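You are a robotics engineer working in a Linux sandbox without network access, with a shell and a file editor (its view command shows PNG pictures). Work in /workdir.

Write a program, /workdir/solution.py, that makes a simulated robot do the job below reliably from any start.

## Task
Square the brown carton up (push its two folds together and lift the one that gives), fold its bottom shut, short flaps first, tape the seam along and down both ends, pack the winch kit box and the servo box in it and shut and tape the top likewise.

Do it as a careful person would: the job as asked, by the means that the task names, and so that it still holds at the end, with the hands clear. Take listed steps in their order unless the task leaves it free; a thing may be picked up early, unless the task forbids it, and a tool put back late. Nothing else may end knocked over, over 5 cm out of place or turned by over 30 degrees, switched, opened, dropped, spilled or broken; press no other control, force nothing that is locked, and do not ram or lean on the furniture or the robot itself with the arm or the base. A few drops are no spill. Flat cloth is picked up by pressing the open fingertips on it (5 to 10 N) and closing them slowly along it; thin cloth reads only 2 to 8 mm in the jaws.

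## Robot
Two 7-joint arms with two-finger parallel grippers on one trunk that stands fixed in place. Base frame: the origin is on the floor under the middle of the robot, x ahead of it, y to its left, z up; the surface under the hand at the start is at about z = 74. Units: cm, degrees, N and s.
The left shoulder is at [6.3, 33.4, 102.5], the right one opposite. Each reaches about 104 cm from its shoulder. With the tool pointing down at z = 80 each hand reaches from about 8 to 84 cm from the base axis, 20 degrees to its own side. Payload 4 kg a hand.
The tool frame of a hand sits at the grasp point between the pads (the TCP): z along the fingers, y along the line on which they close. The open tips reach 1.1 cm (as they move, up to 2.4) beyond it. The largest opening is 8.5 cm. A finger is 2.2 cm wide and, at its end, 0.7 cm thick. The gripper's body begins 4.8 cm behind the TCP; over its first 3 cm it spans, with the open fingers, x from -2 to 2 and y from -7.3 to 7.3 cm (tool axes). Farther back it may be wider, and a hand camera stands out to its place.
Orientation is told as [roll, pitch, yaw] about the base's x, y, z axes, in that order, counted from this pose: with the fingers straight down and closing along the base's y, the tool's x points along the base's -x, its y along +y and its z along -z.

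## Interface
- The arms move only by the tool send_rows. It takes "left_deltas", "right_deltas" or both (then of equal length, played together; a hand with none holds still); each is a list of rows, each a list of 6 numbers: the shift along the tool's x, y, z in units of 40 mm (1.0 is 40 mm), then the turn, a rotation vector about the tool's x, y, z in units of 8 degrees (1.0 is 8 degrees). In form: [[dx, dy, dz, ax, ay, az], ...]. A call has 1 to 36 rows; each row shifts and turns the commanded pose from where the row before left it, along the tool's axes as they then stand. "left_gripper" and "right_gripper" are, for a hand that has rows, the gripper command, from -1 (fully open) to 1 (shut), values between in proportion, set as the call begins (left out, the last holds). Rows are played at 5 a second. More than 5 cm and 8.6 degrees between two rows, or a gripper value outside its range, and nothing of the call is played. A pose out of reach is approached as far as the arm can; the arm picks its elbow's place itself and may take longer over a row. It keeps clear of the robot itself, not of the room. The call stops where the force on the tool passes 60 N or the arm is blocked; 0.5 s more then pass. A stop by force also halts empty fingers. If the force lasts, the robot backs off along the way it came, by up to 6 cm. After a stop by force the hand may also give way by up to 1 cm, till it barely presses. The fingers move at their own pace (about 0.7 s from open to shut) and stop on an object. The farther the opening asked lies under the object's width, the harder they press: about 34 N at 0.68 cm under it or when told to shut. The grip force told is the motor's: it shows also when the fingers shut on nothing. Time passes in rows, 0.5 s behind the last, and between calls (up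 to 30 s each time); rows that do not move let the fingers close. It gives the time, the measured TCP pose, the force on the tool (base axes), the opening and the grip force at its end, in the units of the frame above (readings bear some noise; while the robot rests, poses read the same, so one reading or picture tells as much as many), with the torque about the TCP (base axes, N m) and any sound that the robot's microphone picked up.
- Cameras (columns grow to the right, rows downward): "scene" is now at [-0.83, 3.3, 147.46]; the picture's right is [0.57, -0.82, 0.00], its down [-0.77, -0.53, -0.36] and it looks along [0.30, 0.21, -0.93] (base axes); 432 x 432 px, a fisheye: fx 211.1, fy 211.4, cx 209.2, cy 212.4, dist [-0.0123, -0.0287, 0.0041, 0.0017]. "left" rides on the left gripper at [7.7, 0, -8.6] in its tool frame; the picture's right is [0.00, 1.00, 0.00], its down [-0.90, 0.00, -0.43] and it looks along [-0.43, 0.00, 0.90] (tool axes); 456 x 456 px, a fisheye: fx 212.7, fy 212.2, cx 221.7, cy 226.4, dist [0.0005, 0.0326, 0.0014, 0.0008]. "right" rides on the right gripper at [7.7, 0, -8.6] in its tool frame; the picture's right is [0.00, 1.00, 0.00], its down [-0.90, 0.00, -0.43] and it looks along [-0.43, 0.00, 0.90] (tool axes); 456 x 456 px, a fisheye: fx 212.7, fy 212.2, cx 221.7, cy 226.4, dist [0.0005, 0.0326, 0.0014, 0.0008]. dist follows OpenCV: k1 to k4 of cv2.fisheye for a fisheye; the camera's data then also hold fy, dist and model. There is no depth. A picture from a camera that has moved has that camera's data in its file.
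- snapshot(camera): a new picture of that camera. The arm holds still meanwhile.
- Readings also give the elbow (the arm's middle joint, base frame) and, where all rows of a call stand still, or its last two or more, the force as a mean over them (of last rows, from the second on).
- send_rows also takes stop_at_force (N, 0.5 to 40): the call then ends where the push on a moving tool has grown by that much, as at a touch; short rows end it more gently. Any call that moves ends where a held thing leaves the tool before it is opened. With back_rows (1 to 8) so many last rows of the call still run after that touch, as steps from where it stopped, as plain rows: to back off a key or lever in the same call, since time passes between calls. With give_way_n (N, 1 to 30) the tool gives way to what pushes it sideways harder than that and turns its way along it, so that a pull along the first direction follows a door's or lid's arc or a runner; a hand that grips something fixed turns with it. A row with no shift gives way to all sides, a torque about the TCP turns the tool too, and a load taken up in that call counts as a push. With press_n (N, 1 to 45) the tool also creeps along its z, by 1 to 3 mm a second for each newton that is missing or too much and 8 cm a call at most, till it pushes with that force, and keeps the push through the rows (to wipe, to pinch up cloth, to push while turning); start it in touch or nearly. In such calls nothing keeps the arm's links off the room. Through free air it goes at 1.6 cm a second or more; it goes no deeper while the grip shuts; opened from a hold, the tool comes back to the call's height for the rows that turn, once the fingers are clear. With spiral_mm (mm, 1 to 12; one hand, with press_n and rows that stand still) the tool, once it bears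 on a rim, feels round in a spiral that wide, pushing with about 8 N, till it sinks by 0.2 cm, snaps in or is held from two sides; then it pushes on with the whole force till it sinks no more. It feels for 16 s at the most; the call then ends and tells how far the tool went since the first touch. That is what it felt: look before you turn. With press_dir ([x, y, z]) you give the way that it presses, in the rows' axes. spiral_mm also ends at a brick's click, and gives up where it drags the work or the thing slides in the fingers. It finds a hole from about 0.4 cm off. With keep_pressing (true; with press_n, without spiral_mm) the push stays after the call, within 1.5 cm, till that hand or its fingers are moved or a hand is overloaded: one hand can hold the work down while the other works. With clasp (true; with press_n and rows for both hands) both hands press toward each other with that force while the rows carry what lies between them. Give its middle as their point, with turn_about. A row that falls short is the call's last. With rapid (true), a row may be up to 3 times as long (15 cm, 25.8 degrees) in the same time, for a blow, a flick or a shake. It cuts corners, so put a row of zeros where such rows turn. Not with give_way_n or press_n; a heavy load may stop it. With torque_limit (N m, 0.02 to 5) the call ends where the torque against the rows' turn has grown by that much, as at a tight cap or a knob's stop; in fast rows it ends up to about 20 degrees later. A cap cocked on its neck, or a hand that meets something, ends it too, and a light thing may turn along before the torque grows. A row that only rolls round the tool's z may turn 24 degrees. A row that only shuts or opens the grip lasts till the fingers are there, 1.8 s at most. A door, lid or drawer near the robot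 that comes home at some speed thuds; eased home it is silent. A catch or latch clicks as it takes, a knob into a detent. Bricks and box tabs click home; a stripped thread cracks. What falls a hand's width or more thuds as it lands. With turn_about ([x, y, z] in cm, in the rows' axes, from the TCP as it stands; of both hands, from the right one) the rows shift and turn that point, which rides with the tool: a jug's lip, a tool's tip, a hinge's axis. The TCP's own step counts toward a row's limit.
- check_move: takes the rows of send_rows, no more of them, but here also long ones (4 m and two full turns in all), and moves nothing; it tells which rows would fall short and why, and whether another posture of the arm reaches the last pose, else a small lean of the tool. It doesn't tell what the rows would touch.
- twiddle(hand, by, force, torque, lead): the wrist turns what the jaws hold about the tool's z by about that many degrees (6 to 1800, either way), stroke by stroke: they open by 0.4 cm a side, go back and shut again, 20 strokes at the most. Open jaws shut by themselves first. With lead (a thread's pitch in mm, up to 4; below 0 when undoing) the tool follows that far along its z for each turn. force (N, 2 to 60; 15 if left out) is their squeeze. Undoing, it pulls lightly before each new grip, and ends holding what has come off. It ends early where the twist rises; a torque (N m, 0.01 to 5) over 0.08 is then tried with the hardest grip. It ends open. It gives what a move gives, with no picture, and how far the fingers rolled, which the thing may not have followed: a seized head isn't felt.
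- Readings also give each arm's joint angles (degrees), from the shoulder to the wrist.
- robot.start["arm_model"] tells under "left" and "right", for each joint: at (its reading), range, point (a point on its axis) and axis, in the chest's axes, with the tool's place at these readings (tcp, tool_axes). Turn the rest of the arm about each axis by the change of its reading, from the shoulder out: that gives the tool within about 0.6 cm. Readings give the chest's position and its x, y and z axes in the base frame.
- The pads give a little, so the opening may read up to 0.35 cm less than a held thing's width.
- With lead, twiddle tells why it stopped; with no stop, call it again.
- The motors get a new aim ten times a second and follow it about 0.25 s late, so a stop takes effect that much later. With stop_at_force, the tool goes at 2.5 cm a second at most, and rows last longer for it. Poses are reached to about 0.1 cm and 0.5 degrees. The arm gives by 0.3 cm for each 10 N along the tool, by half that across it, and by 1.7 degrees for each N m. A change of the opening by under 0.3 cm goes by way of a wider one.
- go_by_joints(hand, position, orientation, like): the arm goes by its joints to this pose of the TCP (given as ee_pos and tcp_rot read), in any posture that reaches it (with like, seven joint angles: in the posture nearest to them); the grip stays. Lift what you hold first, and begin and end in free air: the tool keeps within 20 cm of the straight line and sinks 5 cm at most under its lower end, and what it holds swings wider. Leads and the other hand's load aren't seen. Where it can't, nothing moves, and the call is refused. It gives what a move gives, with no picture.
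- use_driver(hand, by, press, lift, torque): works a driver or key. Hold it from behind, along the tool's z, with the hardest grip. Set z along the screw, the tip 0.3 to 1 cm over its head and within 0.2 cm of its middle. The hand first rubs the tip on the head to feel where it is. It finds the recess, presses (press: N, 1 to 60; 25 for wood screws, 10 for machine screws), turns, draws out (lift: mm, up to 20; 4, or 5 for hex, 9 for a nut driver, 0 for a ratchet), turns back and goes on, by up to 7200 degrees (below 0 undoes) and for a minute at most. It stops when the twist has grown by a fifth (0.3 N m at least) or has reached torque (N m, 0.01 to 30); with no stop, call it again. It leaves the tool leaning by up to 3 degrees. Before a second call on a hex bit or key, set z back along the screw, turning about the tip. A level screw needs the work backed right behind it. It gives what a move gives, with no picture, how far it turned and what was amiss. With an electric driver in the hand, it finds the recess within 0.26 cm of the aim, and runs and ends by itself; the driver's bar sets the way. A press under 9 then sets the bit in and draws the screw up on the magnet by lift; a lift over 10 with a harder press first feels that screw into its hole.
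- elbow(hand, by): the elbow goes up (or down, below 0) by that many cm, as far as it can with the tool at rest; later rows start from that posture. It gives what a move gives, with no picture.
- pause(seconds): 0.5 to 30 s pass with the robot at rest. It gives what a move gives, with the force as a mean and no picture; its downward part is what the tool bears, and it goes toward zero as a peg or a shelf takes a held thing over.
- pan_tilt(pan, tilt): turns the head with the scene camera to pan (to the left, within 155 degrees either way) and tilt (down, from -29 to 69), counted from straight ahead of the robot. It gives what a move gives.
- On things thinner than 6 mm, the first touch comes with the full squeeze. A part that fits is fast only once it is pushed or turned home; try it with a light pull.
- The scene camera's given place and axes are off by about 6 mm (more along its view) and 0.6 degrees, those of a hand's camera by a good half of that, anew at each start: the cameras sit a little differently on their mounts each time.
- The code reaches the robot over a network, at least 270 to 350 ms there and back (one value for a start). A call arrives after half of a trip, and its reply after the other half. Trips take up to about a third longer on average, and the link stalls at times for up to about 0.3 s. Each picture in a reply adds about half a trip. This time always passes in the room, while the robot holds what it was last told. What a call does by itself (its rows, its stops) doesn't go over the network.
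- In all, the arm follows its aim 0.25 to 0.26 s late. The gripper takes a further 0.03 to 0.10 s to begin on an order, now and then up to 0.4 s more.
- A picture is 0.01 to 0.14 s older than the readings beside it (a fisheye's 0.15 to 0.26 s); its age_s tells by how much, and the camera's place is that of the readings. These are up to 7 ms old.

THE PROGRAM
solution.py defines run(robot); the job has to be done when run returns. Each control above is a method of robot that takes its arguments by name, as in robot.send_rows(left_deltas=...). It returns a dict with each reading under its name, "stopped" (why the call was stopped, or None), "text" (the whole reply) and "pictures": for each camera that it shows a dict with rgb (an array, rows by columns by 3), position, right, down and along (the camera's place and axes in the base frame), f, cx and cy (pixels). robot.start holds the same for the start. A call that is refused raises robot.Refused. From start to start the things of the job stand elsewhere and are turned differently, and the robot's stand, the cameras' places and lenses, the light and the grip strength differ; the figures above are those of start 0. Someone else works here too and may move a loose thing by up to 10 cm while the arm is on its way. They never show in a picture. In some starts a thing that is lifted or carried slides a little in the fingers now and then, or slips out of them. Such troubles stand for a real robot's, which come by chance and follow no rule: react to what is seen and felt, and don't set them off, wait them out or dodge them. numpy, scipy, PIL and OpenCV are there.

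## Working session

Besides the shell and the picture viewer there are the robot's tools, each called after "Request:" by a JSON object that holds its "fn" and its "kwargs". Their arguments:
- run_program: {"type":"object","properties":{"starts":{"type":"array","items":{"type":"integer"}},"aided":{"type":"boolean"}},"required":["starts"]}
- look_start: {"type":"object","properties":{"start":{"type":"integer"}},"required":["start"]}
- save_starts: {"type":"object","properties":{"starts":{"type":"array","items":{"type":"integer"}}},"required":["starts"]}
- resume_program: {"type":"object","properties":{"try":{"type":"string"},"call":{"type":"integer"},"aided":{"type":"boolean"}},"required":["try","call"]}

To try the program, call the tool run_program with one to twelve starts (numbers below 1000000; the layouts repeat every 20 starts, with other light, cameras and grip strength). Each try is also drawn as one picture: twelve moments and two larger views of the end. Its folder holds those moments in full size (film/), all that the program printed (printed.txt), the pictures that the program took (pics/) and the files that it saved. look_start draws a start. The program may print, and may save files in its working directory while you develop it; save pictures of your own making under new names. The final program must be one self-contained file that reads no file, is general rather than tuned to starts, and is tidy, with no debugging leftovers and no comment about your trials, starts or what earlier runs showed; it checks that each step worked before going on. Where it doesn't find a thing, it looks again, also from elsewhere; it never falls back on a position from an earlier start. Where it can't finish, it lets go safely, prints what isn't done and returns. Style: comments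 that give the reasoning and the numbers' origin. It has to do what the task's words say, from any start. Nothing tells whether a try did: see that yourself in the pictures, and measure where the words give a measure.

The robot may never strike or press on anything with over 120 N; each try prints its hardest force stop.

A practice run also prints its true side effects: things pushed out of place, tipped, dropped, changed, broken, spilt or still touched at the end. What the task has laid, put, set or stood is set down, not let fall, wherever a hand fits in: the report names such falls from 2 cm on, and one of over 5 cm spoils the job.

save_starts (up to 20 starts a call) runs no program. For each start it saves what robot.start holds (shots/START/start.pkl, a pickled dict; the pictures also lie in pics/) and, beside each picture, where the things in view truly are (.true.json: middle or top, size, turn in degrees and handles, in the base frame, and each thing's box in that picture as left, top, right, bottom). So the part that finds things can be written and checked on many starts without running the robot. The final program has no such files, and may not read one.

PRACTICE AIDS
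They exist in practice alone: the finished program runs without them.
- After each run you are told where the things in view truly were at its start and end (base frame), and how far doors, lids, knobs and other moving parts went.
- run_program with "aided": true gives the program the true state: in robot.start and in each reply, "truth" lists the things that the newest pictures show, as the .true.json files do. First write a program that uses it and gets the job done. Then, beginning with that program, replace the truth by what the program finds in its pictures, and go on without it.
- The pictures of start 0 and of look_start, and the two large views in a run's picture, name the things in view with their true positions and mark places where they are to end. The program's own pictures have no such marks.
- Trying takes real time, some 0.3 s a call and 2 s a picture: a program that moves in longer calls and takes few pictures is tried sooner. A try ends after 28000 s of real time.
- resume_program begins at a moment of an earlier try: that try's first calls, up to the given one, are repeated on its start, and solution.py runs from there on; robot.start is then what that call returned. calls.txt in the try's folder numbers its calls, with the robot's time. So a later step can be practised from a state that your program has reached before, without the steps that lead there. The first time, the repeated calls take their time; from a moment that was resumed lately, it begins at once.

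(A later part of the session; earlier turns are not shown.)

```bash
cd /workdir && cat src/p4*.py src/p5*.py
```

```text
# -------------------------------------------------------------------- vision

def colour_classes(rgb, table):
    """Classes by hue, saturation and brightness, all relative to the table's own colour."""
    hue, saturation, value = cv2.split(cv2.cvtColor(rgb / table.astype(np.float32),
                                                    cv2.COLOR_RGB2HSV))
    classes = np.select([value < 0.42, value < 0.72, value < 1.13], [DARK, SHADE, PLAIN], BRIGHT)
    burnt = rgb[..., :2].min(axis=2) > 250
    classes[burnt] = BRIGHT
    # The table's saturation stays under 0.1. Card has 0.42, so its edge lies at half of
    # that, but it pales where the picture is burnt out. In the dark, noise looks like colour.
    floor = np.where(value < 0.42, 0.3, 0.14) + (value < 0.14)
    card = np.where(burnt, 0.09, floor + 0.07)
    for colour, low, high, least in ((RED, -25, 17, floor), (BROWN, 17, 68, card),
                                     (GREEN, 68, 162, floor), (TEAL, 162, 192, floor),
                                     (BLUE, 192, 270, floor)):
        classes[(saturation > least) & ((hue - low) % 360 < high - low)] = colour
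    return classes.astype(np.uint8)


class View:
    """A fisheye picture, with the robot's own parts masked out."""

    def __init__(self, camera, picture, balls):
        self.camera, self.rgb = camera, picture["rgb"]
        self.position = vec(*picture["position"])
        self.axes = np.array([picture[name] for name in ("right", "down", "along")], float)
        self.focal, self.centre = vec(picture["f"], picture["fy"]), vec(picture["cx"], picture["cy"])
        self.bend = np.r_[picture["dist"][::-1], 1.0]
        self.table = None
        self.clear = np.zeros(self.rgb.shape[:2], np.uint8)
        middle = self.rgb.shape[0] // 2
        cv2.circle(self.clear, (middle, middle), int(1.03 * middle), 1, -1)
        if camera != "scene":
            self.clear[self.own_fingers()] = 0
        for centre, radius in balls:
            way = centre - self.position
            distance = np.linalg.norm(way)
            if distance > 2.5 * radius and way @ self.axes[2] > 0.2 * distance:
                size = 1.15 * self.focal[0] * math.asin(radius / distance)
                cv2.circle(self.clear, tuple(map(int, self.project(centre))), int(size), 0, -1)

    def own_fingers(self):
        """The black fingers: the dark, colourless patch that rises from the lower edge."""
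        smooth = cv2.blur(self.rgb, (3, 3)).astype(int)
        height, width = smooth.shape[:2]
        base = smooth[-40:-10, width // 2 - 60:width // 2 + 60].max(axis=2)
        dark = (smooth.max(axis=2) < 35 + 2.2 * np.median(base)) & (np.ptp(smooth, axis=2) < 20)
        dark[:height // 2] = False
        _, labels = cv2.connectedComponents(dark.astype(np.uint8))
        fingers = dark & (labels == labels[-25, width // 2])
        return cv2.dilate(fingers.astype(np.uint8), np.ones((7, 7), np.uint8)) > 0

    def project(self, points):
        local = (points - self.position) @ self.axes.T
        off = np.hypot(local[..., 0], local[..., 1]) + 1e-9
        angle = np.arctan2(off, local[..., 2])
        angle = angle * np.where(angle < 1.3, np.polyval(self.bend, angle ** 2), 2)
        return self.centre + self.focal * local[..., :2] * (angle / off)[..., None]

    def sample(self, points):
        """Colours at a grid of points in the room, and which of them are in clear view."""
        pixels = self.project(points).astype(np.float32)
        return (cv2.remap(self.rgb, pixels, None, cv2.INTER_LINEAR),
                cv2.remap(self.clear, pixels, None, cv2.INTER_NEAREST) > 0)

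    def classes(self, points):
        rgb, clear = self.sample(points)
        return colour_classes(rgb, self.table) * clear

    def table_colour(self):
        """The usual colour of what is bright and nearly grey in the middle of the table."""
        rgb, clear = self.sample(level_grid((36, 66), (-55, 35), TABLE, 1.0))
        rgb = rgb[clear].astype(float)
        grey = rgb[(rgb.max(axis=1) > 80) & (np.ptp(rgb, axis=1) < 0.22 * rgb.max(axis=1))]
        return np.median(grey, axis=0) if len(grey) > 100 else vec(190, 190, 190)


def level_grid(xs, ys, z, step):
    x, y = np.meshgrid(np.arange(*xs, step), np.arange(*ys, step), indexing="ij")
    return np.dstack([x, y, np.full(x.shape, z)])


class Window:
    """The part of a view around a thing, redrawn as a pinhole picture so edges are straight."""

    SIZE = 280

    def __init__(self, view, shape, place, margin):
        corners = np.vstack([piece for _, pieces in shape.parts for piece in pieces])
        middle = place.point(up=corners[:, 2].max() / 2)
        radius = np.linalg.norm(corners - Z * corners[:, 2].max() / 2, axis=1).max() + margin
        self.view, self.distance = view, np.linalg.norm(middle - view.position)
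        self.axes = frame(middle - view.position, view.axes[0]).T
        half = math.tan(min(math.asin(min(radius / self.distance, 1)), 1.0))
        self.focal = self.SIZE / 2 / half
        steps = (np.arange(self.SIZE) - self.SIZE / 2) / self.focal
        rays = np.dstack([*np.meshgrid(steps, steps), np.ones((self.SIZE, self.SIZE))])
        self.classes = view.classes(view.position + rays @ self.axes)
        # A blur of 0.25 cm lets views that disagree a little settle on their mean.
        blur = 0.25 * self.focal / self.distance
        self.votes = [cv2.GaussianBlur(votes[self.classes], (0, 0), blur)
                      for votes, _ in shape.parts]
        self.cell = (self.distance / self.focal) ** 2

    def trust(self, shape):
        """A mounting error grows with the distance; gloss glares when seen from straight above."""
        slant = math.degrees(math.acos(-self.axes[2, 2]))
        glare = np.interp(slant, [20, 33], [0.03, 1]) if shape.glossy else 1
        return glare * (0.4 if self.view.table.min() > 250 else 1) / (self.distance + 15) ** 2

    def outline(self, shape, pose):
        """Which part of the shape each pixel would show; 0 for none."""
        image = np.zeros((self.SIZE, self.SIZE), np.uint8)
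        R, shift = self.axes @ pose.R, self.axes @ (pose.p - self.view.position)
        for number, (_, pieces) in enumerate(shape.parts, 1):
            local = np.array(pieces) @ R.T + shift
            pixels = self.SIZE / 2 + self.focal * local[..., :2] / np.maximum(local[..., 2:], 1)
            for piece in np.rint(16 * pixels).astype(np.int32):
                cv2.fillConvexPoly(image, cv2.convexHull(piece), number, cv2.LINE_8, 4)
        return image

    def score(self, shape, pose):
        """The evidence inside the outline, in square cm."""
        image = self.outline(shape, pose)
        return self.cell * sum(float(np.vdot(votes, (image == number).astype(np.float32)))
                               for number, votes in enumerate(self.votes, 1))

    def seen(self, shape, pose):
        """The area of the outline that is in clear view."""
        return self.cell * np.count_nonzero(self.outline(shape, pose) * self.classes)


def standing_at(place):
    return Pose(place.point(), rot(Z, place.yaw))


def climb(score, start, steps, fineness):
    """The values near start with the best score."""
    start, steps = vec(*start), vec(*steps)
    simplex = np.vstack([np.zeros(len(start)), np.eye(len(start))])
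    best = minimize(lambda u: -score(start + u * steps), simplex[0], method="Nelder-Mead",
                    options={"initial_simplex": simplex, "xatol": fineness, "fatol": math.inf})
    return start + best.x * steps


def mounting_error(view, tool):
    """How far a hand's camera sits from its given place, in tool axes.

    The outline of the open fingertips is known (2.2 by 0.7 cm; their rounded end shows 0.9
    beyond the TCP), so the error is the shift that lays this outline on the edge from black to bright.
    """
    corners = np.array([[1.1, 4.95, 0.1], [1.1, 4.95, 0.9], [1.1, 4.25, 0.9],
                        [-1.1, 4.25, 0.9], [-1.1, 4.25, -1.8]])
    sides = np.array([np.linspace(a, b, 8)[1:-1] for a, b in zip(corners, corners[1:])])
    sides = np.vstack([sides, (sides * [1, -1, 1])[:, ::-1]])
    light = cv2.GaussianBlur(view.rgb.max(axis=2).astype(np.float32), (0, 0), 1.2)

    def contrast(error):
        pixels = view.project((sides - error) @ tool.R.T + tool.p)
        out = (pixels[:, -1:] - pixels[:, :1])[..., ::-1] * [-1, 1]
        out *= 2 / np.linalg.norm(out, axis=-1, keepdims=True)
        outside, inside = (cv2.remap(light, spots.astype(np.float32), None, cv2.INTER_LINEAR)
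                           for spots in (pixels + out, pixels - out))
        return np.mean(outside - inside)

    coarse = max(itertools.product(np.arange(-0.9, 1, 0.2), repeat=3), key=contrast)
    return climb(contrast, coarse, (0.1, 0.1, 0.1), 0.1)


# share: how much of the outline agrees with the views, up to 1; evidence: how much in all.
Fit = namedtuple("Fit", "place share evidence")


class Sight:
    """Fits the outlines of known shapes to a few views of one moment."""

    def __init__(self, views):
        self.views = views

    def windows(self, shape, place, margin=6):
        windows = [Window(view, shape, place, margin) for view in self.views]
        return [(window, window.trust(shape)) for window in windows]

    @staticmethod
    def score(windows, shape, place):
        pose = standing_at(place)
        return sum(weight * window.score(shape, pose) for window, weight in windows)

    def fit(self, shape, guess, turns=(0,)):
        """The best place near the guess."""
        def score(place):
            return self.score(windows, shape, Place(*place))

        windows = self.windows(shape, guess)
        starts = [guess._replace(yaw=guess.yaw + turn) for turn in turns]
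        place = Place(*max((climb(score, start, (2.5, 2.5, 12), 0.1) for start in starts), key=score))
        if place.distance(guess) > 2:
            windows = self.windows(shape, place)
        place = Place(*climb(score, place, (0.6, 0.6, 2), 0.03))
        seen = sum(weight * window.seen(shape, standing_at(place)) for window, weight in windows)
        return Fit(place, score(place) / max(seen, 1e-9), score(place))

    def patch(self, shape):
        """Where the largest patch of the shape's colour lies on the table."""
        height, size = shape.patch
        grid = level_grid((16, 84), (-84, 48), TABLE + height, 0.5)
        votes = 0.0
        for view in self.views:
            classes = view.classes(grid)
            near = 1 / (np.linalg.norm(grid - view.position, axis=2) + 40) ** 2
            votes += near * np.select([classes == shape.colour, classes == HIDDEN], [1, 0], -0.2)
        density = cv2.GaussianBlur(votes, (0, 0), 0.7 * size)
        x, y, _ = grid[np.unravel_index(density.argmax(), density.shape)]
        return Place(x, y, 0.0)

    def search(self, shape):
        return self.fit(shape, self.patch(shape), range(0, shape.period, 30))

    def gun_at_rest(self):
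        """The pose of a gun that may lie any way round."""
        def pose(x, y, yaw, up, slope, roll):
            R = gun_axes(yaw, slope, roll)
            return Pose(vec(x, y, TABLE + up) - R @ HANDLE_MIDDLE, R)

        def score(values):
            gun, total = pose(*values), 0.0
            for window, weight in windows:
                hub_shows = (window.view.position - gun.p) @ gun.R[:, 2] > ROLL[2]
                total += weight * window.score(sides[hub_shows], gun)
            return total

        def settled(rest, yaw, part):
            """From a start with this part of the gun at the red patch."""
            x, y, _ = spot.point() + gun_axes(yaw, *rest[1:]) @ (HANDLE_MIDDLE - part)
            return [*climb(lambda place: score([*place, *rest]), (x, y, yaw), (4, 4, 20), 0.25), *rest]

        sides = {shows: fallen_gun(shows) for shows in (False, True)}
        spot = self.patch(sides[False])
        windows = self.windows(sides[False], spot, 16)
        rough = sorted(itertools.starmap(settled, itertools.product(
            GUN_RESTS, range(0, 360, 45), (HANDLE_MIDDLE, ROLL))), key=score)
        best = max((climb(score, start, (1, 1, 5, 1, 5, 8), 0.1) for start in rough[-8:]), key=score)
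        gun = pose(*best)
        handle = (HANDLE_MIDDLE + np.linspace(-5 * X, 5 * X, 21))[None] @ gun.R.T + gun.p
        classes = np.array([view.classes(handle) for view in self.views])
        self.q = np.count_nonzero(classes == RED) / max(np.count_nonzero(classes), 1), best  #DEV
        if np.count_nonzero(classes == RED) <= 0.4 * np.count_nonzero(classes):
            raise Trouble("the tape gun is not seen")
        return gun

    def colour_inside(self, colour, carton):
        """The largest area of this colour that a view shows through the open carton's rim."""
        grid = level_grid((-10, 10), (-6.5, 6.5), rim_height(False), 0.25)
        points = grid @ rot(Z, carton.yaw).T + carton.point()
        return max(np.count_nonzero(view.classes(points) == colour) for view in self.views) / 16

    def table_edge(self):
        """How far ahead the table begins: the floor before it is much darker than its top."""
        view = self.views[0]
        grid = level_grid((8, 48), (-30, 10), TABLE, 0.5)
        rgb, clear = view.sample(grid)
        lit = ((rgb / view.table).max(axis=2) > 0.7) & clear
        share = lit.sum(axis=1) / np.maximum(clear.sum(axis=1), 1)
        return grid[np.flatnonzero(share < 0.5).max(initial=0), 0, 0]


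def swapped_share(before, now):
    """How much of the gun's red hub and brown tape has changed places between two pictures.

    Both fill the middle of the holding hand's view from close by, so even a small slide shows.
    """
    first, second = (colour_classes(view.rgb[170:300], view.table) for view in (before, now))
    gun = np.isin(first, (RED, BROWN)) & np.isin(second, (RED, BROWN))
    return np.count_nonzero(gun & (first != second)) / max(np.count_nonzero(gun), 1)


def robot_balls(hands, camera):
    """Balls that cover the arms, save the camera's own hand."""
    balls = []
    for hand in BOTH:
        tool, points, _ = hands.arm[hand].forward(hands.joints(hand))
        chain = [points[1], points[3], points[5], tool.p - 12 * tool.R[:, 2]]
        if hand == camera:
            chain.pop()
        else:
            spread = 1 + hands.gap(hand) / 2
            balls += [(tool.p + tool.R @ offset, radius) for offset, radius in (
                (vec(7.7, 0, -9.5), 3.5), (vec(0, 3.5, -6), 4), (vec(0, -3.5, -6), 4),
                (vec(0, spread, -1.5), 2.6), (vec(0, -spread, -1.5), 2.6),
                (vec(0, spread - 0.5, 1), 1.8), (vec(0, 0.5 - spread, 1), 1.8))]
        balls += [(a + (b - a) * u, 5.3) for a, b in zip(chain, chain[1:])
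                  for u in np.linspace(0, 1, 10)]
    return balls


class Eyes:
    """The three cameras, each with the correction of its mounting and its colour cast."""

    CAMERAS = ("scene",) + BOTH

    def __init__(self, hands):
        self.hands = hands
        self.error = {hand: mounting_error(View(hand, hands.reading["pictures"][hand], []),
                                           hands.pose(hand)) for hand in BOTH}
        self.error["scene"] = np.zeros(3)
        self.table = {}

    def view(self, camera):
        view = View(camera, self.hands.picture(camera), robot_balls(self.hands, camera))
        axes = self.hands.pose(camera).R if camera in BOTH else np.eye(3)
        view.position += axes @ self.error[camera]
        if camera not in self.table:
            self.table[camera] = view.table_colour()
        view.table = self.table[camera]
        return view

    def look(self, *cameras):
        return Sight([self.view(camera) for camera in cameras or self.CAMERAS])

    def align_scene(self, sight, shape, place):
        """The scene camera is the less exact one: shift it till it agrees with the hands'."""
        scene, *others = sight.views
        near, far = (Sight(views).fit(shape, place) for views in (others, [scene]))
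        if min(near.share, far.share) > 0.6 and near.place.distance(far.place) < 3:
            self.error["scene"] += near.place.point() - far.place.point()
            scene.position += near.place.point() - far.place.point()

# ------------------------------------------------- poses at the carton and gun

TIP = vec(0, 0, 2.4)                  # the end of the shut fingers, in tool axes
TIP_EDGE = vec(-1.1, 0, 2.4)          # its edge on the side away from the camera
FOLD = 18.5                           # from the flat carton's middle to a fold
LEG = 4.9                             # the tape runs half-way down each end, as the leaflet shows
SEAM_YAW = 6.0                        # the hand with the gun then passes inside its own shoulder


def outward(place, hand, walls):
    """The way from the carton's middle to this hand's one of its long or short walls."""
    way = place.across if walls == "long" else place.along
    return way if way[1] * SIDE[hand] > 0 else -way


def flap_pose(hinge, inward, angle, radius, lean, clear=0.0):
    """Shut fingertips on the outside of a flap that is folded inward by angle."""
    along, out = Z * cos(angle) + inward * sin(angle), Z * sin(angle) - inward * cos(angle)
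    R = leaning(inward, lean)
    return putting(hinge + along * radius + out * (CARD / 2 + clear + 1.1 * abs(R[:, 0] @ out)),
                   R, TIP)


class Opening:
    """Both hands' poses while the flat tube opens and its short walls rise by an angle.

    way runs from the fold that gives to the backed one. The backing finger draws the tube
    9 cm along as it opens, so that its middle stays where it is.
    """

    GAP, LEAN = 4.5, 25.0

    def __init__(self, fold, way):
        self.fold, self.way = fold, way

    @staticmethod
    def drawn(angle):
        return float(np.interp(angle, [20, 110], [0, 9]))

    def foot(self, angle):
        return self.fold - self.way * self.drawn(angle)

    def clearing(self):
        """The backing hand's way out from under the overhanging wall."""
        return [shifted(self.backing(112), 4 * self.way + 1.5 * Z),
                putting(self.fold + 6 * self.way + 14 * Z, leaning(-self.way, 25), TIP)]

    def backing(self, angle):
        """Leaning by 5 degrees, the finger touches the lower layer only and leaves the upper one
        free to rise; later it leans out of the overhanging wall's way."""
        lean = np.interp(angle, [70, 110], [5, 40])
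        out = np.interp(angle, [45, 90, 115], [0, 0.35, 1])
        up = np.interp(angle, [0, 30], [-0.04, 0.1]) + 2.2 * sin(lean)
        return putting(self.foot(angle) + self.way * out + Z * up, leaning(-self.way, lean), TIP_EDGE)

    def lifting(self, angle):
        """Half-open fingers astride the rising fold: the outer one pushes the short wall and the
        inner one bears on the top wall, so the fold cannot slip out from between them."""
        way = self.way
        crease = (self.foot(angle) - 22 * way + Z * CARD / 2
                  + WIDTH * (Z * sin(angle) - way * cos(angle)))
        below, slope = self.GAP * sin(self.LEAN) - CARD / 2, max(angle, 90 - self.LEAN)
        pad_end = crease - Z * below + way * (below * cos(slope) - CARD / 2) / sin(slope)
        # Short of square, a push on the top wall would lock the tube; beyond, it opens it.
        play = np.interp(angle, [85, 112], [0.5, -0.15])
        R = frame(way * sin(self.LEAN) - Z * cos(self.LEAN), X - way * way[0])
        outer = -np.sign(R[:, 1] @ way) * self.GAP / 2
        return putting(pad_end + play * Z, R, vec(0, outer, tip_length(self.GAP)))


CLASP_GAP = 5.0                       # wide enough for the two tips to steady the carton
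LEVEL_CLASP = {LEFT: (180, 15), RIGHT: (0, 0)}    # the roll and sway that suit each wrist


def clasp_pose(middle, axis, hand, half, roll, sway):
    """Half-open fingertips on a wall; the camera is rolled about axis from straight up.

    Both tips stay on the wall however the hand slants about its y. It slants so that the wrist
    rises over what lies on the table, and sways forward, away from its own shoulder.
    """
    out = axis * SIDE[hand]
    R = rot(axis, roll) @ frame(-out, Z)
    slant = np.clip((35 * Z + sway * np.cross(axis, Z)) @ R[:, 0], -36, 36)
    return putting(middle + out * (half + 1.1 * abs(sin(slant))), R @ rot(Y, -slant),
                   Z * tip_length(CLASP_GAP))


# The gun is held at the head of its handle, as near to its roller as can be. Leaning over the
# roll, the pads lie aslant and grip a longer piece of the handle; beyond 30 degrees the camera
# would touch the hub. All in the gun's own axes.
GRASP = vec(-5.0, -1.7, 3.5)
GRIP = DOWN @ rot(Y, 30) @ rot(Z, 180)
ROLLER, ROLLER_RADIUS = vec(14.1, -5.05, 2.9), 1.2
HELD_ROLLER = GRIP.T @ (ROLLER - GRASP)
HANDLE = 2.2


def holding(gun):
    """The hand's pose for a pose of the gun, which is that of its roller."""
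    return putting(gun.p, gun.R @ GRIP, HELD_ROLLER)


def held_gun(hand):
    return Pose(hand.p + hand.R @ HELD_ROLLER, hand.R @ GRIP.T)


def raising(gun, bench):
    """Poses of the gun from lying flat to hanging on edge, to the right of the carton.

    Lifted flat, its weight would twist it between the pads with 0.3 N m, more than a weak grip
    bears. So its head stays on the table while it is drawn round, to bring the wrist within
    reach, and rolled on edge.
    """
    flat = gun.point(*ROLLER)
    foot = vec(min(flat[0], bench.x + 16), bench.y - 35, TABLE)
    poses = [Pose(flat, gun_axes(gun.yaw))]
    for slope, roll in ((2, 0), (6, 18), (11, 36), (16, 54), (20, 70)):
        R = gun_axes(-36, slope, roll)
        lean = vec(R[2, 2], math.hypot(R[0, 2], R[1, 2]))
        # It bears on the corner of its side plate first, then on the roller's rim.
        poses.append(Pose(foot + (max(lean @ (2.9, 0.5), lean @ (2.4, 1.2)) - 0.1) * Z, R))
    return poses + [Pose(foot + vec(-3, 4, 26), gun_axes(-36, 45, 85))]


TAIL, TAIL_TO_HEAD = vec(-12.8, -1.7, 2.9), 28.1
SHOULDER = vec(6.3, -33.4, 102.5)


def from_above(point, camera_side):
    """The right hand pointing down at a point; far out it leans, to reach."""
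    out = (point - SHOULDER) * [1, 1, 0]
    lean = np.interp(np.linalg.norm(out), [50, 80], [0, 35])
    return Pose(point, frame(unit(out) * sin(lean) - Z * cos(lean), camera_side))


def tail_arc(tail, yaw):
    """The tail's way up from where it lies till the gun stands on its head."""
    first = math.degrees(math.asin(np.clip((tail[2] - TABLE) / TAIL_TO_HEAD, 0.1, 0.9)))
    arc = [TAIL_TO_HEAD * (Z * sin(a) - heading(yaw) * cos(a)) for a in np.linspace(first, 90, 15)]
    return [tail + point - arc[0] for point in arc]


class Seam:
    """Poses of the upright gun at a shut carton; s runs along the seam, away from the robot."""

    def __init__(self, place, top):
        self.yaw, self.middle = place.yaw, place.point(up=top)
        self.along, self.across = place.along, place.across

    def pose(self, s, up, slope):
        return Pose(self.middle + self.along * s + Z * up, gun_axes(self.yaw, slope, 90))

    def where(self, gun):
        """The roller's s and its height over the carton's top."""
        return (gun.p - self.middle) @ self.along, gun.p[2] - self.middle[2]


def outline(place, half_along, half_across):
    return np.array([place.point(a * half_along, b * half_across)[:2]
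                     for a, b in ((1, 1), (1, -1), (-1, -1), (-1, 1))], np.float32)


def glide(start, goal, count):
    """Places from start to goal, both included."""
    return [Place(*place) for place in np.linspace(start, goal, count)]
```

```bash
cd /workdir && sed -n 1,430p src/p6*.py
```

```text
# ------------------------------------------------------------------- the job

class Job:
    """The steps. Each checks its own result, and each can be begun again after a mishap."""

    def __init__(self, robot):
        self.hands = Hands(robot)
        self.eyes = Eyes(self.hands)
        self.tries = 0                # how often the present step has failed
        self.pan = None
        self.edge = None              # x of the table's front edge
        self.bench = None             # where the carton is worked on
        self.carton = None
        self.forms = {0: flat_carton()}   # how the carton may look now, by what each look means
        self.form = 0
        self.on_flaps = True          # it stands on its open flaps, bottom up
        self.boxes = {}               # the places of those not yet packed
        self.gun = self.gun_home = None
        self.put_back = None          # puts down what a hand holds
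        self.pushes = 0               # how often the flat carton's folds have been pushed
        self.taped = False            # the present seam has its strip

    # ---- looking

    def watch_pose(self, hand):
        """Up at the side, where the camera sees the carton past the fingers."""
        ahead = (0, -7, 6)[self.tries % 3]
        return Pose(self.bench.point(up=34) + vec(ahead, 24 * SIDE[hand], 0),
                    leaning(-SIDE[hand] * Y, 40))

    def turn_head(self):
        """Each new try looks from elsewhere."""
        pan = (-10, 12, -32)[self.tries % 3]
        if pan != self.pan:
            self.hands.call("pan_tilt", pan=pan, tilt=55)
            self.pan = pan

    def watch(self, *hands):
        self.turn_head()
        self.hands.reach({hand: [self.watch_pose(hand)] for hand in hands or BOTH})

    def withdraw(self, by, height=31):
        """Each hand moves off by its shift and rises over the flaps."""
        goals = {}
        for hand, shift in by.items():
            off = shifted(self.hands.aim[hand], shift)
            goals[hand] = [off, Pose(at_height(off.p, max(off.p[2], TABLE + height)), off.R)]
        self.hands.move(goals, step=3)

    def find(self, forms, guess, least, sight):
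        """Looks near a thing's last place, then on the whole table; gives its form and place."""
        for near in [guess, None] if guess else [None]:
            fits = {form: sight.fit(shape, near) if near else sight.search(shape)
                    for form, shape in forms.items()}
            form = max(fits, key=lambda form: fits[form].evidence * abs(fits[form].share))
            if fits[form].share >= least:
                return form, fits[form].place
        raise Trouble(f"the {forms[form].name} is not seen as it should be")

    def find_carton(self, guess=None, sight=None):
        guess = guess or self.carton
        self.form, place = self.find(self.forms, guess, 0.6, sight or self.eyes.look())
        self.carton = place.turned_near(guess.yaw if guess else 90)
        return self.carton

    def find_box(self, box, sight):
        name = box.shape.name
        self.boxes[name] = self.find({0: box.shape}, self.boxes.get(name), 0.15, sight)[1]
        return self.boxes[name]

    def find_gun(self, sight):
        self.gun = self.find({0: GUN}, self.gun, 0.45, sight)[1]
        return self.gun

    def still_there(self, *cameras):
        """A last look before touching the carton: somebody may have moved it meanwhile."""
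        before = self.carton
        now = self.find_carton(sight=self.eyes.look(*cameras))
        if now.distance(before) > 1.5 or abs(now.yaw - before.yaw) > 6:
            raise Trouble("the carton has been moved")

    def overview(self):
        """The whole table, seen from the head and from a hand high over each end."""
        self.turn_head()
        ahead, aside = ((40, 0), (50, -10), (34, 7))[self.tries % 3]
        self.hands.reach({LEFT: [Pose(vec(ahead, 26 + aside, TABLE + 32), leaning(-Y, 12))],
                          RIGHT: [Pose(vec(ahead, -48 - aside, TABLE + 32), leaning(Y, 12))]})
        return self.eyes.look()

    def survey(self):
        sight = self.overview()
        self.eyes.align_scene(sight, self.forms[0], self.find_carton(sight=sight))
        self.find_carton(sight=sight)
        self.find_gun(sight)
        for box in (WINCH, SERVO):
            self.find_box(box, sight)
        self.edge = sight.table_edge()
        # Near the edge, for the gun needs room behind the carton; nearer than 41 the arm
        # folds up too far. The carton needs 24 cm from its middle to the gun's to turn round.
        self.bench = Place(float(np.clip(self.edge + 20, 41, 45)), max(-14.0, self.gun.y + 24), 90.0)

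    # ---- the boxes

    def box_grasp(self, box, place, ahead=0.0):
        """Across the box, 2.2 cm down its sides; its middle lies ahead toward the camera."""
        return putting(place.point(up=box.height - 2.2), frame(-Z, place.along),
                       vec(ahead, 0, tip_length(box.width)))

    def pick(self, box, ahead, onward):
        """Takes a box with the left hand; onward gives the later poses for a grasp's place."""
        hands, name = self.hands, box.shape.name

        def plan(place):
            grasp = self.box_grasp(box, place, ahead)
            # From aside, on a side within easy reach, the camera sees the box without glare.
            aside = min((8 * place.along, 12 * place.across, -12 * place.across),
                        key=lambda by: np.linalg.norm(grasp.p + by - self.bench.point(along=40)))
            return [shifted(grasp, 14 * Z + aside), grasp] + onward(place)

        for _ in range(4):
            seen = self.boxes[name]
            place = max((seen.turned_near(0), seen.turned_near(180)),
                        key=lambda way: hands.lasting(LEFT, plan(way))[0] + 12 * cos(way.yaw))
            hands.reach({LEFT: plan(place)}, {LEFT: box.width + 2.4})
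            if self.find_box(box, self.eyes.look("scene", LEFT)).distance(seen) < 2.5:
                break
        place = self.boxes[name].turned_near(place.yaw)
        grasp = self.box_grasp(box, place, ahead)
        hands.move({LEFT: [shifted(grasp, 10 * Z), shifted(grasp, 4 * Z)]})
        if hands.move({LEFT: grasp}, step=0.5, stop_at_force=5):
            raise Trouble(f"a finger met the {name}")
        # The fingers would not feel a late shift along the box. The carton has 1.5 cm to spare.
        shift = self.find_box(box, self.eyes.look("scene", LEFT)).point() - place.point()
        if abs(shift @ place.along) > 1.2:
            raise Trouble(f"the {name} has been moved")
        # A box that has been dropped may lie on its narrow side.
        self.grip(LEFT, (box.height - 0.5, box.width + 0.5), name)

        def put_back():
            here = hands.aim[LEFT]
            hands.move({LEFT: [Pose(at_height(pose.p, TABLE + 26), pose.R) for pose in (here, grasp)]
                        + [shifted(grasp, 6 * Z)]}, step=3)
            self.set_down(LEFT, grasp, box.width + 2)

        self.put_back = put_back
        return place

    def grip(self, hand, widths, name):
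        self.hands.jaws({hand: SHUT})
        if not widths[0] < self.hands.gap(hand) < widths[1]:
            raise Trouble(f"the {name} is not in the fingers")
        self.hands.loaded.add(hand)

    def set_down(self, hand, pose, gap):
        """Lowers the load till it bears, and lets go. One that has slid in the fingers or tipped
        hangs up to 4 cm lower, and a firmer push sets it level."""
        hands = self.hands
        hands.move({hand: shifted(pose, 5 * Z)}, step=0.5, stop_at_force=5)
        if hands.pose(hand).p[2] > pose.p[2] + 5.5:
            raise Trouble("something is in the way of setting down")
        hands.move({hand: shifted(pose, 0.8 * Z)}, step=0.3, stop_at_force=8)
        if hands.force(hand)[2] < 4:
            hands.move({hand: shifted(pose, -1.2 * Z)}, step=0.15, stop_at_force=3)
        hands.loaded.discard(hand)
        hands.jaws({hand: gap})

    def free_spot(self, box, zone):
        """The nearest place on bare table where the box and the fingers round it have room."""
        here = self.boxes[box.shape.name]
        grid = level_grid((self.edge, self.bench.x + 19), (self.bench.y, 42), TABLE, 1.0)
        free = np.any([np.isin(view.classes(grid), (PLAIN, BRIGHT, SHADE))
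                       for view in self.eyes.look("scene", LEFT).views], axis=0).astype(np.uint8)
        other = next(place for place in self.boxes.values() if place is not here)
        for shape, value in ((outline(here, box.length / 2 + 2, box.width / 2 + 2), 1),
                             (outline(other, WINCH.length / 2, WINCH.width / 2), 0), (zone, 0)):
            cv2.fillConvexPoly(free, np.rint(shape - grid[0, 0, :2]).astype(np.int32)[:, ::-1], value)
        room = cv2.distanceTransform(np.pad(free, 1), cv2.DIST_L2, 5)[1:-1, 1:-1]
        lack = np.maximum(box.length / 2 + 3 - room, 0)
        cost = 30 * lack + np.linalg.norm(grid - here.point(), axis=2)
        x, y, _ = grid[np.unravel_index(cost.argmin(), cost.shape)]
        return Place(x, y, here.yaw)

    def make_room(self):
        """Sets the boxes aside where they lie in the way of the flat carton or the left finger."""
        goal = self.flat_goal()
        shapes = [outline(place, FOLD + 1, TUBE + 1) for place in glide(self.carton, goal, 5)[1:]]
        zone = cv2.convexHull(np.vstack(shapes + [outline(goal, FOLD + 5, 4)]))[:, 0]
        for box in (WINCH, SERVO):
            name = box.shape.name
            if not cv2.intersectConvexConvex(
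                    zone, outline(self.boxes[name], box.length / 2, box.width / 2))[0]:
                continue
            spot = self.free_spot(box, zone)
            place = self.pick(box, 0, lambda way: [self.box_grasp(box, spot._replace(yaw=way.yaw))])
            start, end = (self.box_grasp(box, at._replace(yaw=place.yaw)) for at in (place, spot))
            self.hands.move({LEFT: [shifted(start, 6 * Z), shifted(end, 6 * Z)]}, step=2)
            self.set_down(LEFT, end, box.width + 2)
            self.boxes[name] = spot
            self.withdraw({LEFT: 5 * Z}, 17)
            self.watch(LEFT)

    # ---- squaring up

    def flat_goal(self):
        """Flat, it needs more room from the gun: a finger has to get behind its fold."""
        return self.bench._replace(y=max(self.bench.y + 1.5, self.gun.y + FOLD + 12))

    def lay_straight(self):
        """Slides the flat carton to the bench under two fingertips."""
        hands, goal = self.hands, self.flat_goal()

        def tips(hand, place, up):
            out = outward(place, hand, "short")
            return putting(place.point(up=up) + 12 * out, leaning(-out, 0), TIP)

        for _ in range(4):
            if self.carton.distance(goal) < 2 and abs(self.carton.yaw - goal.yaw) < 4:
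                return
            hands.reach({hand: [tips(hand, self.carton, 18), tips(hand, self.carton, 1),
                                tips(hand, goal, 1)] for hand in BOTH}, dict.fromkeys(BOTH, SHUT))
            self.still_there()
            start = self.carton
            hands.move({hand: tips(hand, start, 3) for hand in BOTH})
            hands.move({hand: tips(hand, start, 0.5) for hand in BOTH}, step=0.3, stop_at_force=3)
            hands.play({hand: [hands.aim[hand]] * 4 for hand in BOTH}, press_n=11)
            hands.follow({hand: [tips(hand, place, 1) for place in glide(start, goal, 30)]
                          for hand in BOTH}, press_n=11)
            self.withdraw(dict.fromkeys(BOTH, 2 * Z), 18)
            self.find_carton(guess=goal)
        raise Trouble("the flat carton did not follow")

    def push_fold(self, hand, way, *stages):
        """Feels for the fold, then pushes it in and lifts it: a rise and a force for each stage."""
        hands = self.hands
        if not hands.shift({hand: 5 * way}, step=0.3, stop_at_force=4):
            raise Trouble("the carton's fold was not felt")
        for rise, force in stages:
            here = hands.aim[hand]
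            hands.press(hand, between(here, shifted(here, rise * Z), 0.25), way, force)

    def break_creases(self, tube, lifter, backer):
        """One fingertip backs a fold; the other hand pushes the opposite fold in and lifts it."""
        hands, way, back = self.hands, tube.way, tube.backing(0)
        push = putting(tube.fold - way * (2 * FOLD + 2) + 0.87 * Z, leaning(way, 7), TIP_EDGE)
        astride = shifted(tube.lifting(7), -2 * way)
        hands.reach({lifter: [shifted(push, 17 * Z), push, astride, tube.lifting(70),
                              tube.lifting(135)],
                     backer: [shifted(back, 17 * Z), back, tube.backing(70)] + tube.clearing()},
                    dict.fromkeys(BOTH, SHUT))
        self.still_there()
        down = {backer: shifted(back, 1.2 * way), lifter: push}
        hands.move({hand: shifted(pose, 2.5 * Z) for hand, pose in down.items()})
        if hands.move(down, step=0.4, stop_at_force=6) and hands.pose(backer).p[2] > back.p[2] + 0.3:
            raise Trouble("a finger came down on the carton")
        hands.move({backer: back, lifter: push}, step=0.5)
        self.pushes += 1
        # The creases break at about 25 N, and only under an upright finger; once they are open,
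        # a light push keeps the fold on it. Let go, the fold stays some 3 cm up.
        self.push_fold(lifter, way, (2.5, 28), (3.5, 8))
        hands.shift({lifter: -2.5 * Z - 2.5 * way}, step=0.7)
        hands.move({lifter: [shifted(hands.aim[lifter], 4 * Z), shifted(astride, 6 * Z)]},
                   {lifter: Opening.GAP})
        hands.move({lifter: astride}, step=1)
        self.push_fold(lifter, way, (4.3, 9))

    def square_up(self):
        """Card springs back: only when bent on to about 135 degrees does the tube rest square."""
        hands, angle = self.hands, self.form
        if angle >= 80:
            return
        if angle == 0:
            self.make_room()
            self.lay_straight()
            # Which fold gives does not show; if one has twice refused, the other is tried.
            self.carton = self.carton.turned_near(-90 if self.pushes % 3 == 2 else 90)
        way = self.carton.along
        backer, lifter = BOTH if way[1] > 0 else BOTH[::-1]
        if angle == 0:
            tube = Opening(self.carton.point(FOLD), way)
            self.break_creases(tube, lifter, backer)
        else:
            tube = Opening(self.carton.point(LENGTH / 2 + Opening.drawn(angle)), way)
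            ready = {backer: shifted(tube.backing(angle), 1.5 * way),
                     lifter: shifted(tube.lifting(angle - 12), Z - way)}
            hands.reach({backer: [shifted(ready[backer], 22 * Z), ready[backer]] + tube.clearing(),
                         lifter: [shifted(ready[lifter], 14 * Z), ready[lifter], tube.lifting(135)]},
                        {backer: SHUT, lifter: Opening.GAP})
            self.still_there()
            hands.move(ready, step=1.5)
        self.forms = {0: flat_carton(), **{a: lying_carton(a) for a in (25, 45, 62, 74, 90)}}
        self.carton = Place(*(tube.fold - 19 * way)[:2], self.carton.yaw)
        angles = np.arange(max(angle - 6, 24), 113, 2.5)
        if hands.move({backer: list(map(tube.backing, angles)),
                       lifter: list(map(tube.lifting, angles))}, stop_at_force=25):
            raise Trouble("the carton did not open")
        aside, above = tube.clearing()
        hands.play({lifter: [tube.lifting(a) for a in range(113, 121)],
                    backer: between(hands.aim[backer], aside, 0.8)})
        hands.move({backer: above})
        hands.play({lifter: [tube.lifting(a) for a in np.arange(121, 141, 1.2)]}, stop_at_force=12)
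        hands.move({lifter: [tube.lifting(a) for a in range(130, 84, -2)]})
        self.withdraw({lifter: 3 * Z - 2 * way, backer: 2 * way}, 26)
        self.watch()
        self.find_carton()
        if self.form < 80:
            raise Trouble(f"the carton sprang back to {self.form} degrees")

    # ---- turning

    def carry(self, walls, heights, goal, roll, grips, arrived=lambda: None):
        """Clasps the carton between two walls, rolls it in the air and sets it down at goal.

        The hands begin and end at the two heights; grips gives each hand's first roll and sway.
        """
        hands, start = self.hands, self.carton
        half = (WIDTH if walls == "long" else LENGTH) / 2 + CARD / 2

        def pose(hand, place, up, rolled, clear=0.0):
            first, sway = grips[hand]
            return clasp_pose(place.point(up=up), outward(place, LEFT, walls), hand,
                              half + clear, first + rolled, sway)

        # No corner is more than 16 cm from the axis of a roll.
        high = 17.5 if roll else heights[0] + 1.5
        way = ([(place, up, 0) for place, up in zip(glide(start, goal, 10),
                                                    np.linspace(heights[0], high, 10))]
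               + [(goal, high, part) for part in np.linspace(0, roll, abs(roll) // 5 + 1)[1:]]
               + [(goal, up, roll) for up in np.r_[np.linspace(high, heights[1] + 1, 7),
                                                   heights[1] + vec(0.7, 0.4, 0.15, -0.1)]])
        off = [(goal, heights[1], roll, 3), (goal, 27, roll, 4)]
        hands.reach({hand: [pose(hand, *stage) for stage in
                            [(start, 27, 0, 3), way[0] + (3,)] + way[::4] + off]
                     for hand in (RIGHT, LEFT)}, dict.fromkeys(BOTH, CLASP_GAP))
        self.still_there()
        hands.move({hand: pose(hand, *way[0], 3) for hand in BOTH}, step=2.5)
        hands.move({hand: pose(hand, *way[0], -1.5) for hand in BOTH}, step=0.4, stop_at_force=2.5)
        hands.play({hand: [hands.aim[hand]] * 4 for hand in BOTH}, clasp=True, press_n=8)
        spans = [np.linalg.norm(at(LEFT).p - at(RIGHT).p)
                 for at in (hands.pose, lambda hand: pose(hand, *way[0]))]
        if abs(spans[0] - spans[1]) > 1.5:
            raise Trouble("the carton is not between the hands")
        paths = {hand: [pose(hand, *stage) for stage in way] for hand in BOTH}
        try:
            hands.follow(paths, clasp=True, press_n=8)
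        except Trouble:
            last = nearest(paths[RIGHT], hands.pose(RIGHT))
            hands.follow({hand: path[last::-1] for hand, path in paths.items()},
                         clasp=True, press_n=8)
            raise
        self.carton = goal
        arrived()
        hands.shift({hand: 3 * outward(goal, hand, walls) for hand in BOTH}, step=0.7)
        hands.move({hand: pose(hand, *off[1]) for hand in BOTH}, step=3)
        self.watch()
        self.find_carton()

    def expect(self, short=0.0, long=0.0):
        """From now on the standing carton's upper flaps are folded by these angles."""
        self.forms = {"standing": standing_carton(self.on_flaps, short, long)}

    def stand_up(self):
        """A quarter turn stands the tube on one end's flaps, with the other end's flaps up."""
        if self.form != "standing":
            self.forms = {"lying": lying_carton(), "standing": standing_carton(True)}
            self.carry("short", (WIDTH / 2, TUBE), self.bench, 90, LEVEL_CLASP)
        if self.form != "standing":
            raise Trouble("the carton does not stand")
        self.expect()

    def turn_over(self):
        """Half a turn onto the taped bottom, square to the robot. Held 2.5 cm from the open
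        rim, it starts and ends high enough for the hands."""
        def arrived():
            self.on_flaps = False
            self.expect()

        if self.on_flaps:
            self.carry("long", (FLAP + 2.5, rim_height(False) - 2.5),
                       self.bench._replace(yaw=0), -180,
                       {LEFT: (220, 28), RIGHT: (180, 10)}, arrived)

    def seam_place(self):
        """At the top the hand works 7 cm lower, which takes more room behind and less before."""
        nearer = 0 if self.on_flaps else np.clip(self.bench.x - self.edge - 17.5, 0, 3)
        return self.bench._replace(x=self.bench.x - nearer, yaw=SEAM_YAW)

    def swivel(self, goal):
        """Turns the standing carton on the spot by a long flap, so both hands face a flap."""
        # The flap in hand goes between the side that faces the robot and the right side.
        hands, start = self.hands, self.carton.turned_near(-40)

        def pinch(place):
            return Pose(place.point(0, -WIDTH / 2, rim_height(self.on_flaps) + 4.5),
                        frame(-Z, place.along))

        path = [pinch(place) for place in glide(start, goal, 30)]
        hands.reach({RIGHT: [shifted(path[0], 12 * Z)] + path[::4]}, {RIGHT: 5.5})
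        self.still_there()
        hands.move({RIGHT: shifted(path[0], 6 * Z)})
        if hands.move({RIGHT: path[0]}, step=0.5, stop_at_force=4):
            raise Trouble("a finger met the flap's edge")
        hands.jaws({RIGHT: SHUT})
        hands.play({RIGHT: path})
        self.carton = goal
        hands.jaws({RIGHT: 4})
        self.withdraw({RIGHT: 7 * Z})
        self.watch()
        if abs(self.find_carton().yaw - goal.yaw) > 8 or self.carton.distance(goal) > 3:
            raise Trouble("the carton did not follow")

    # ---- flaps

    def fold(self, walls, radius, leans, angle, rests):
        """Folds two opposite flaps at once, so that their pushes on the light carton cancel.

        rests gives the short and the long flaps' angles before and after, by these flaps' own.
        """
        hands, carton = self.hands, self.carton
        half = (WIDTH if walls == "long" else LENGTH) / 2
        rim = rim_height(self.on_flaps) + (0.1 if walls == "long" else -0.25)

        def poses(hand, angles, clear=0.0):
            out = outward(carton, hand, walls)
            return [flap_pose(carton.point(up=rim) + out * half, -out, a, radius,
                              np.interp(a, [100, 165], leans), clear) for a in angles]

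        ready = {hand: poses(hand, [0], 3)[0] for hand in BOTH}
        hands.reach({hand: [shifted(ready[hand], 9 * Z), ready[hand]] + poses(hand, [90, angle])
                     for hand in (RIGHT, LEFT)}, dict.fromkeys(BOTH, SHUT))
```

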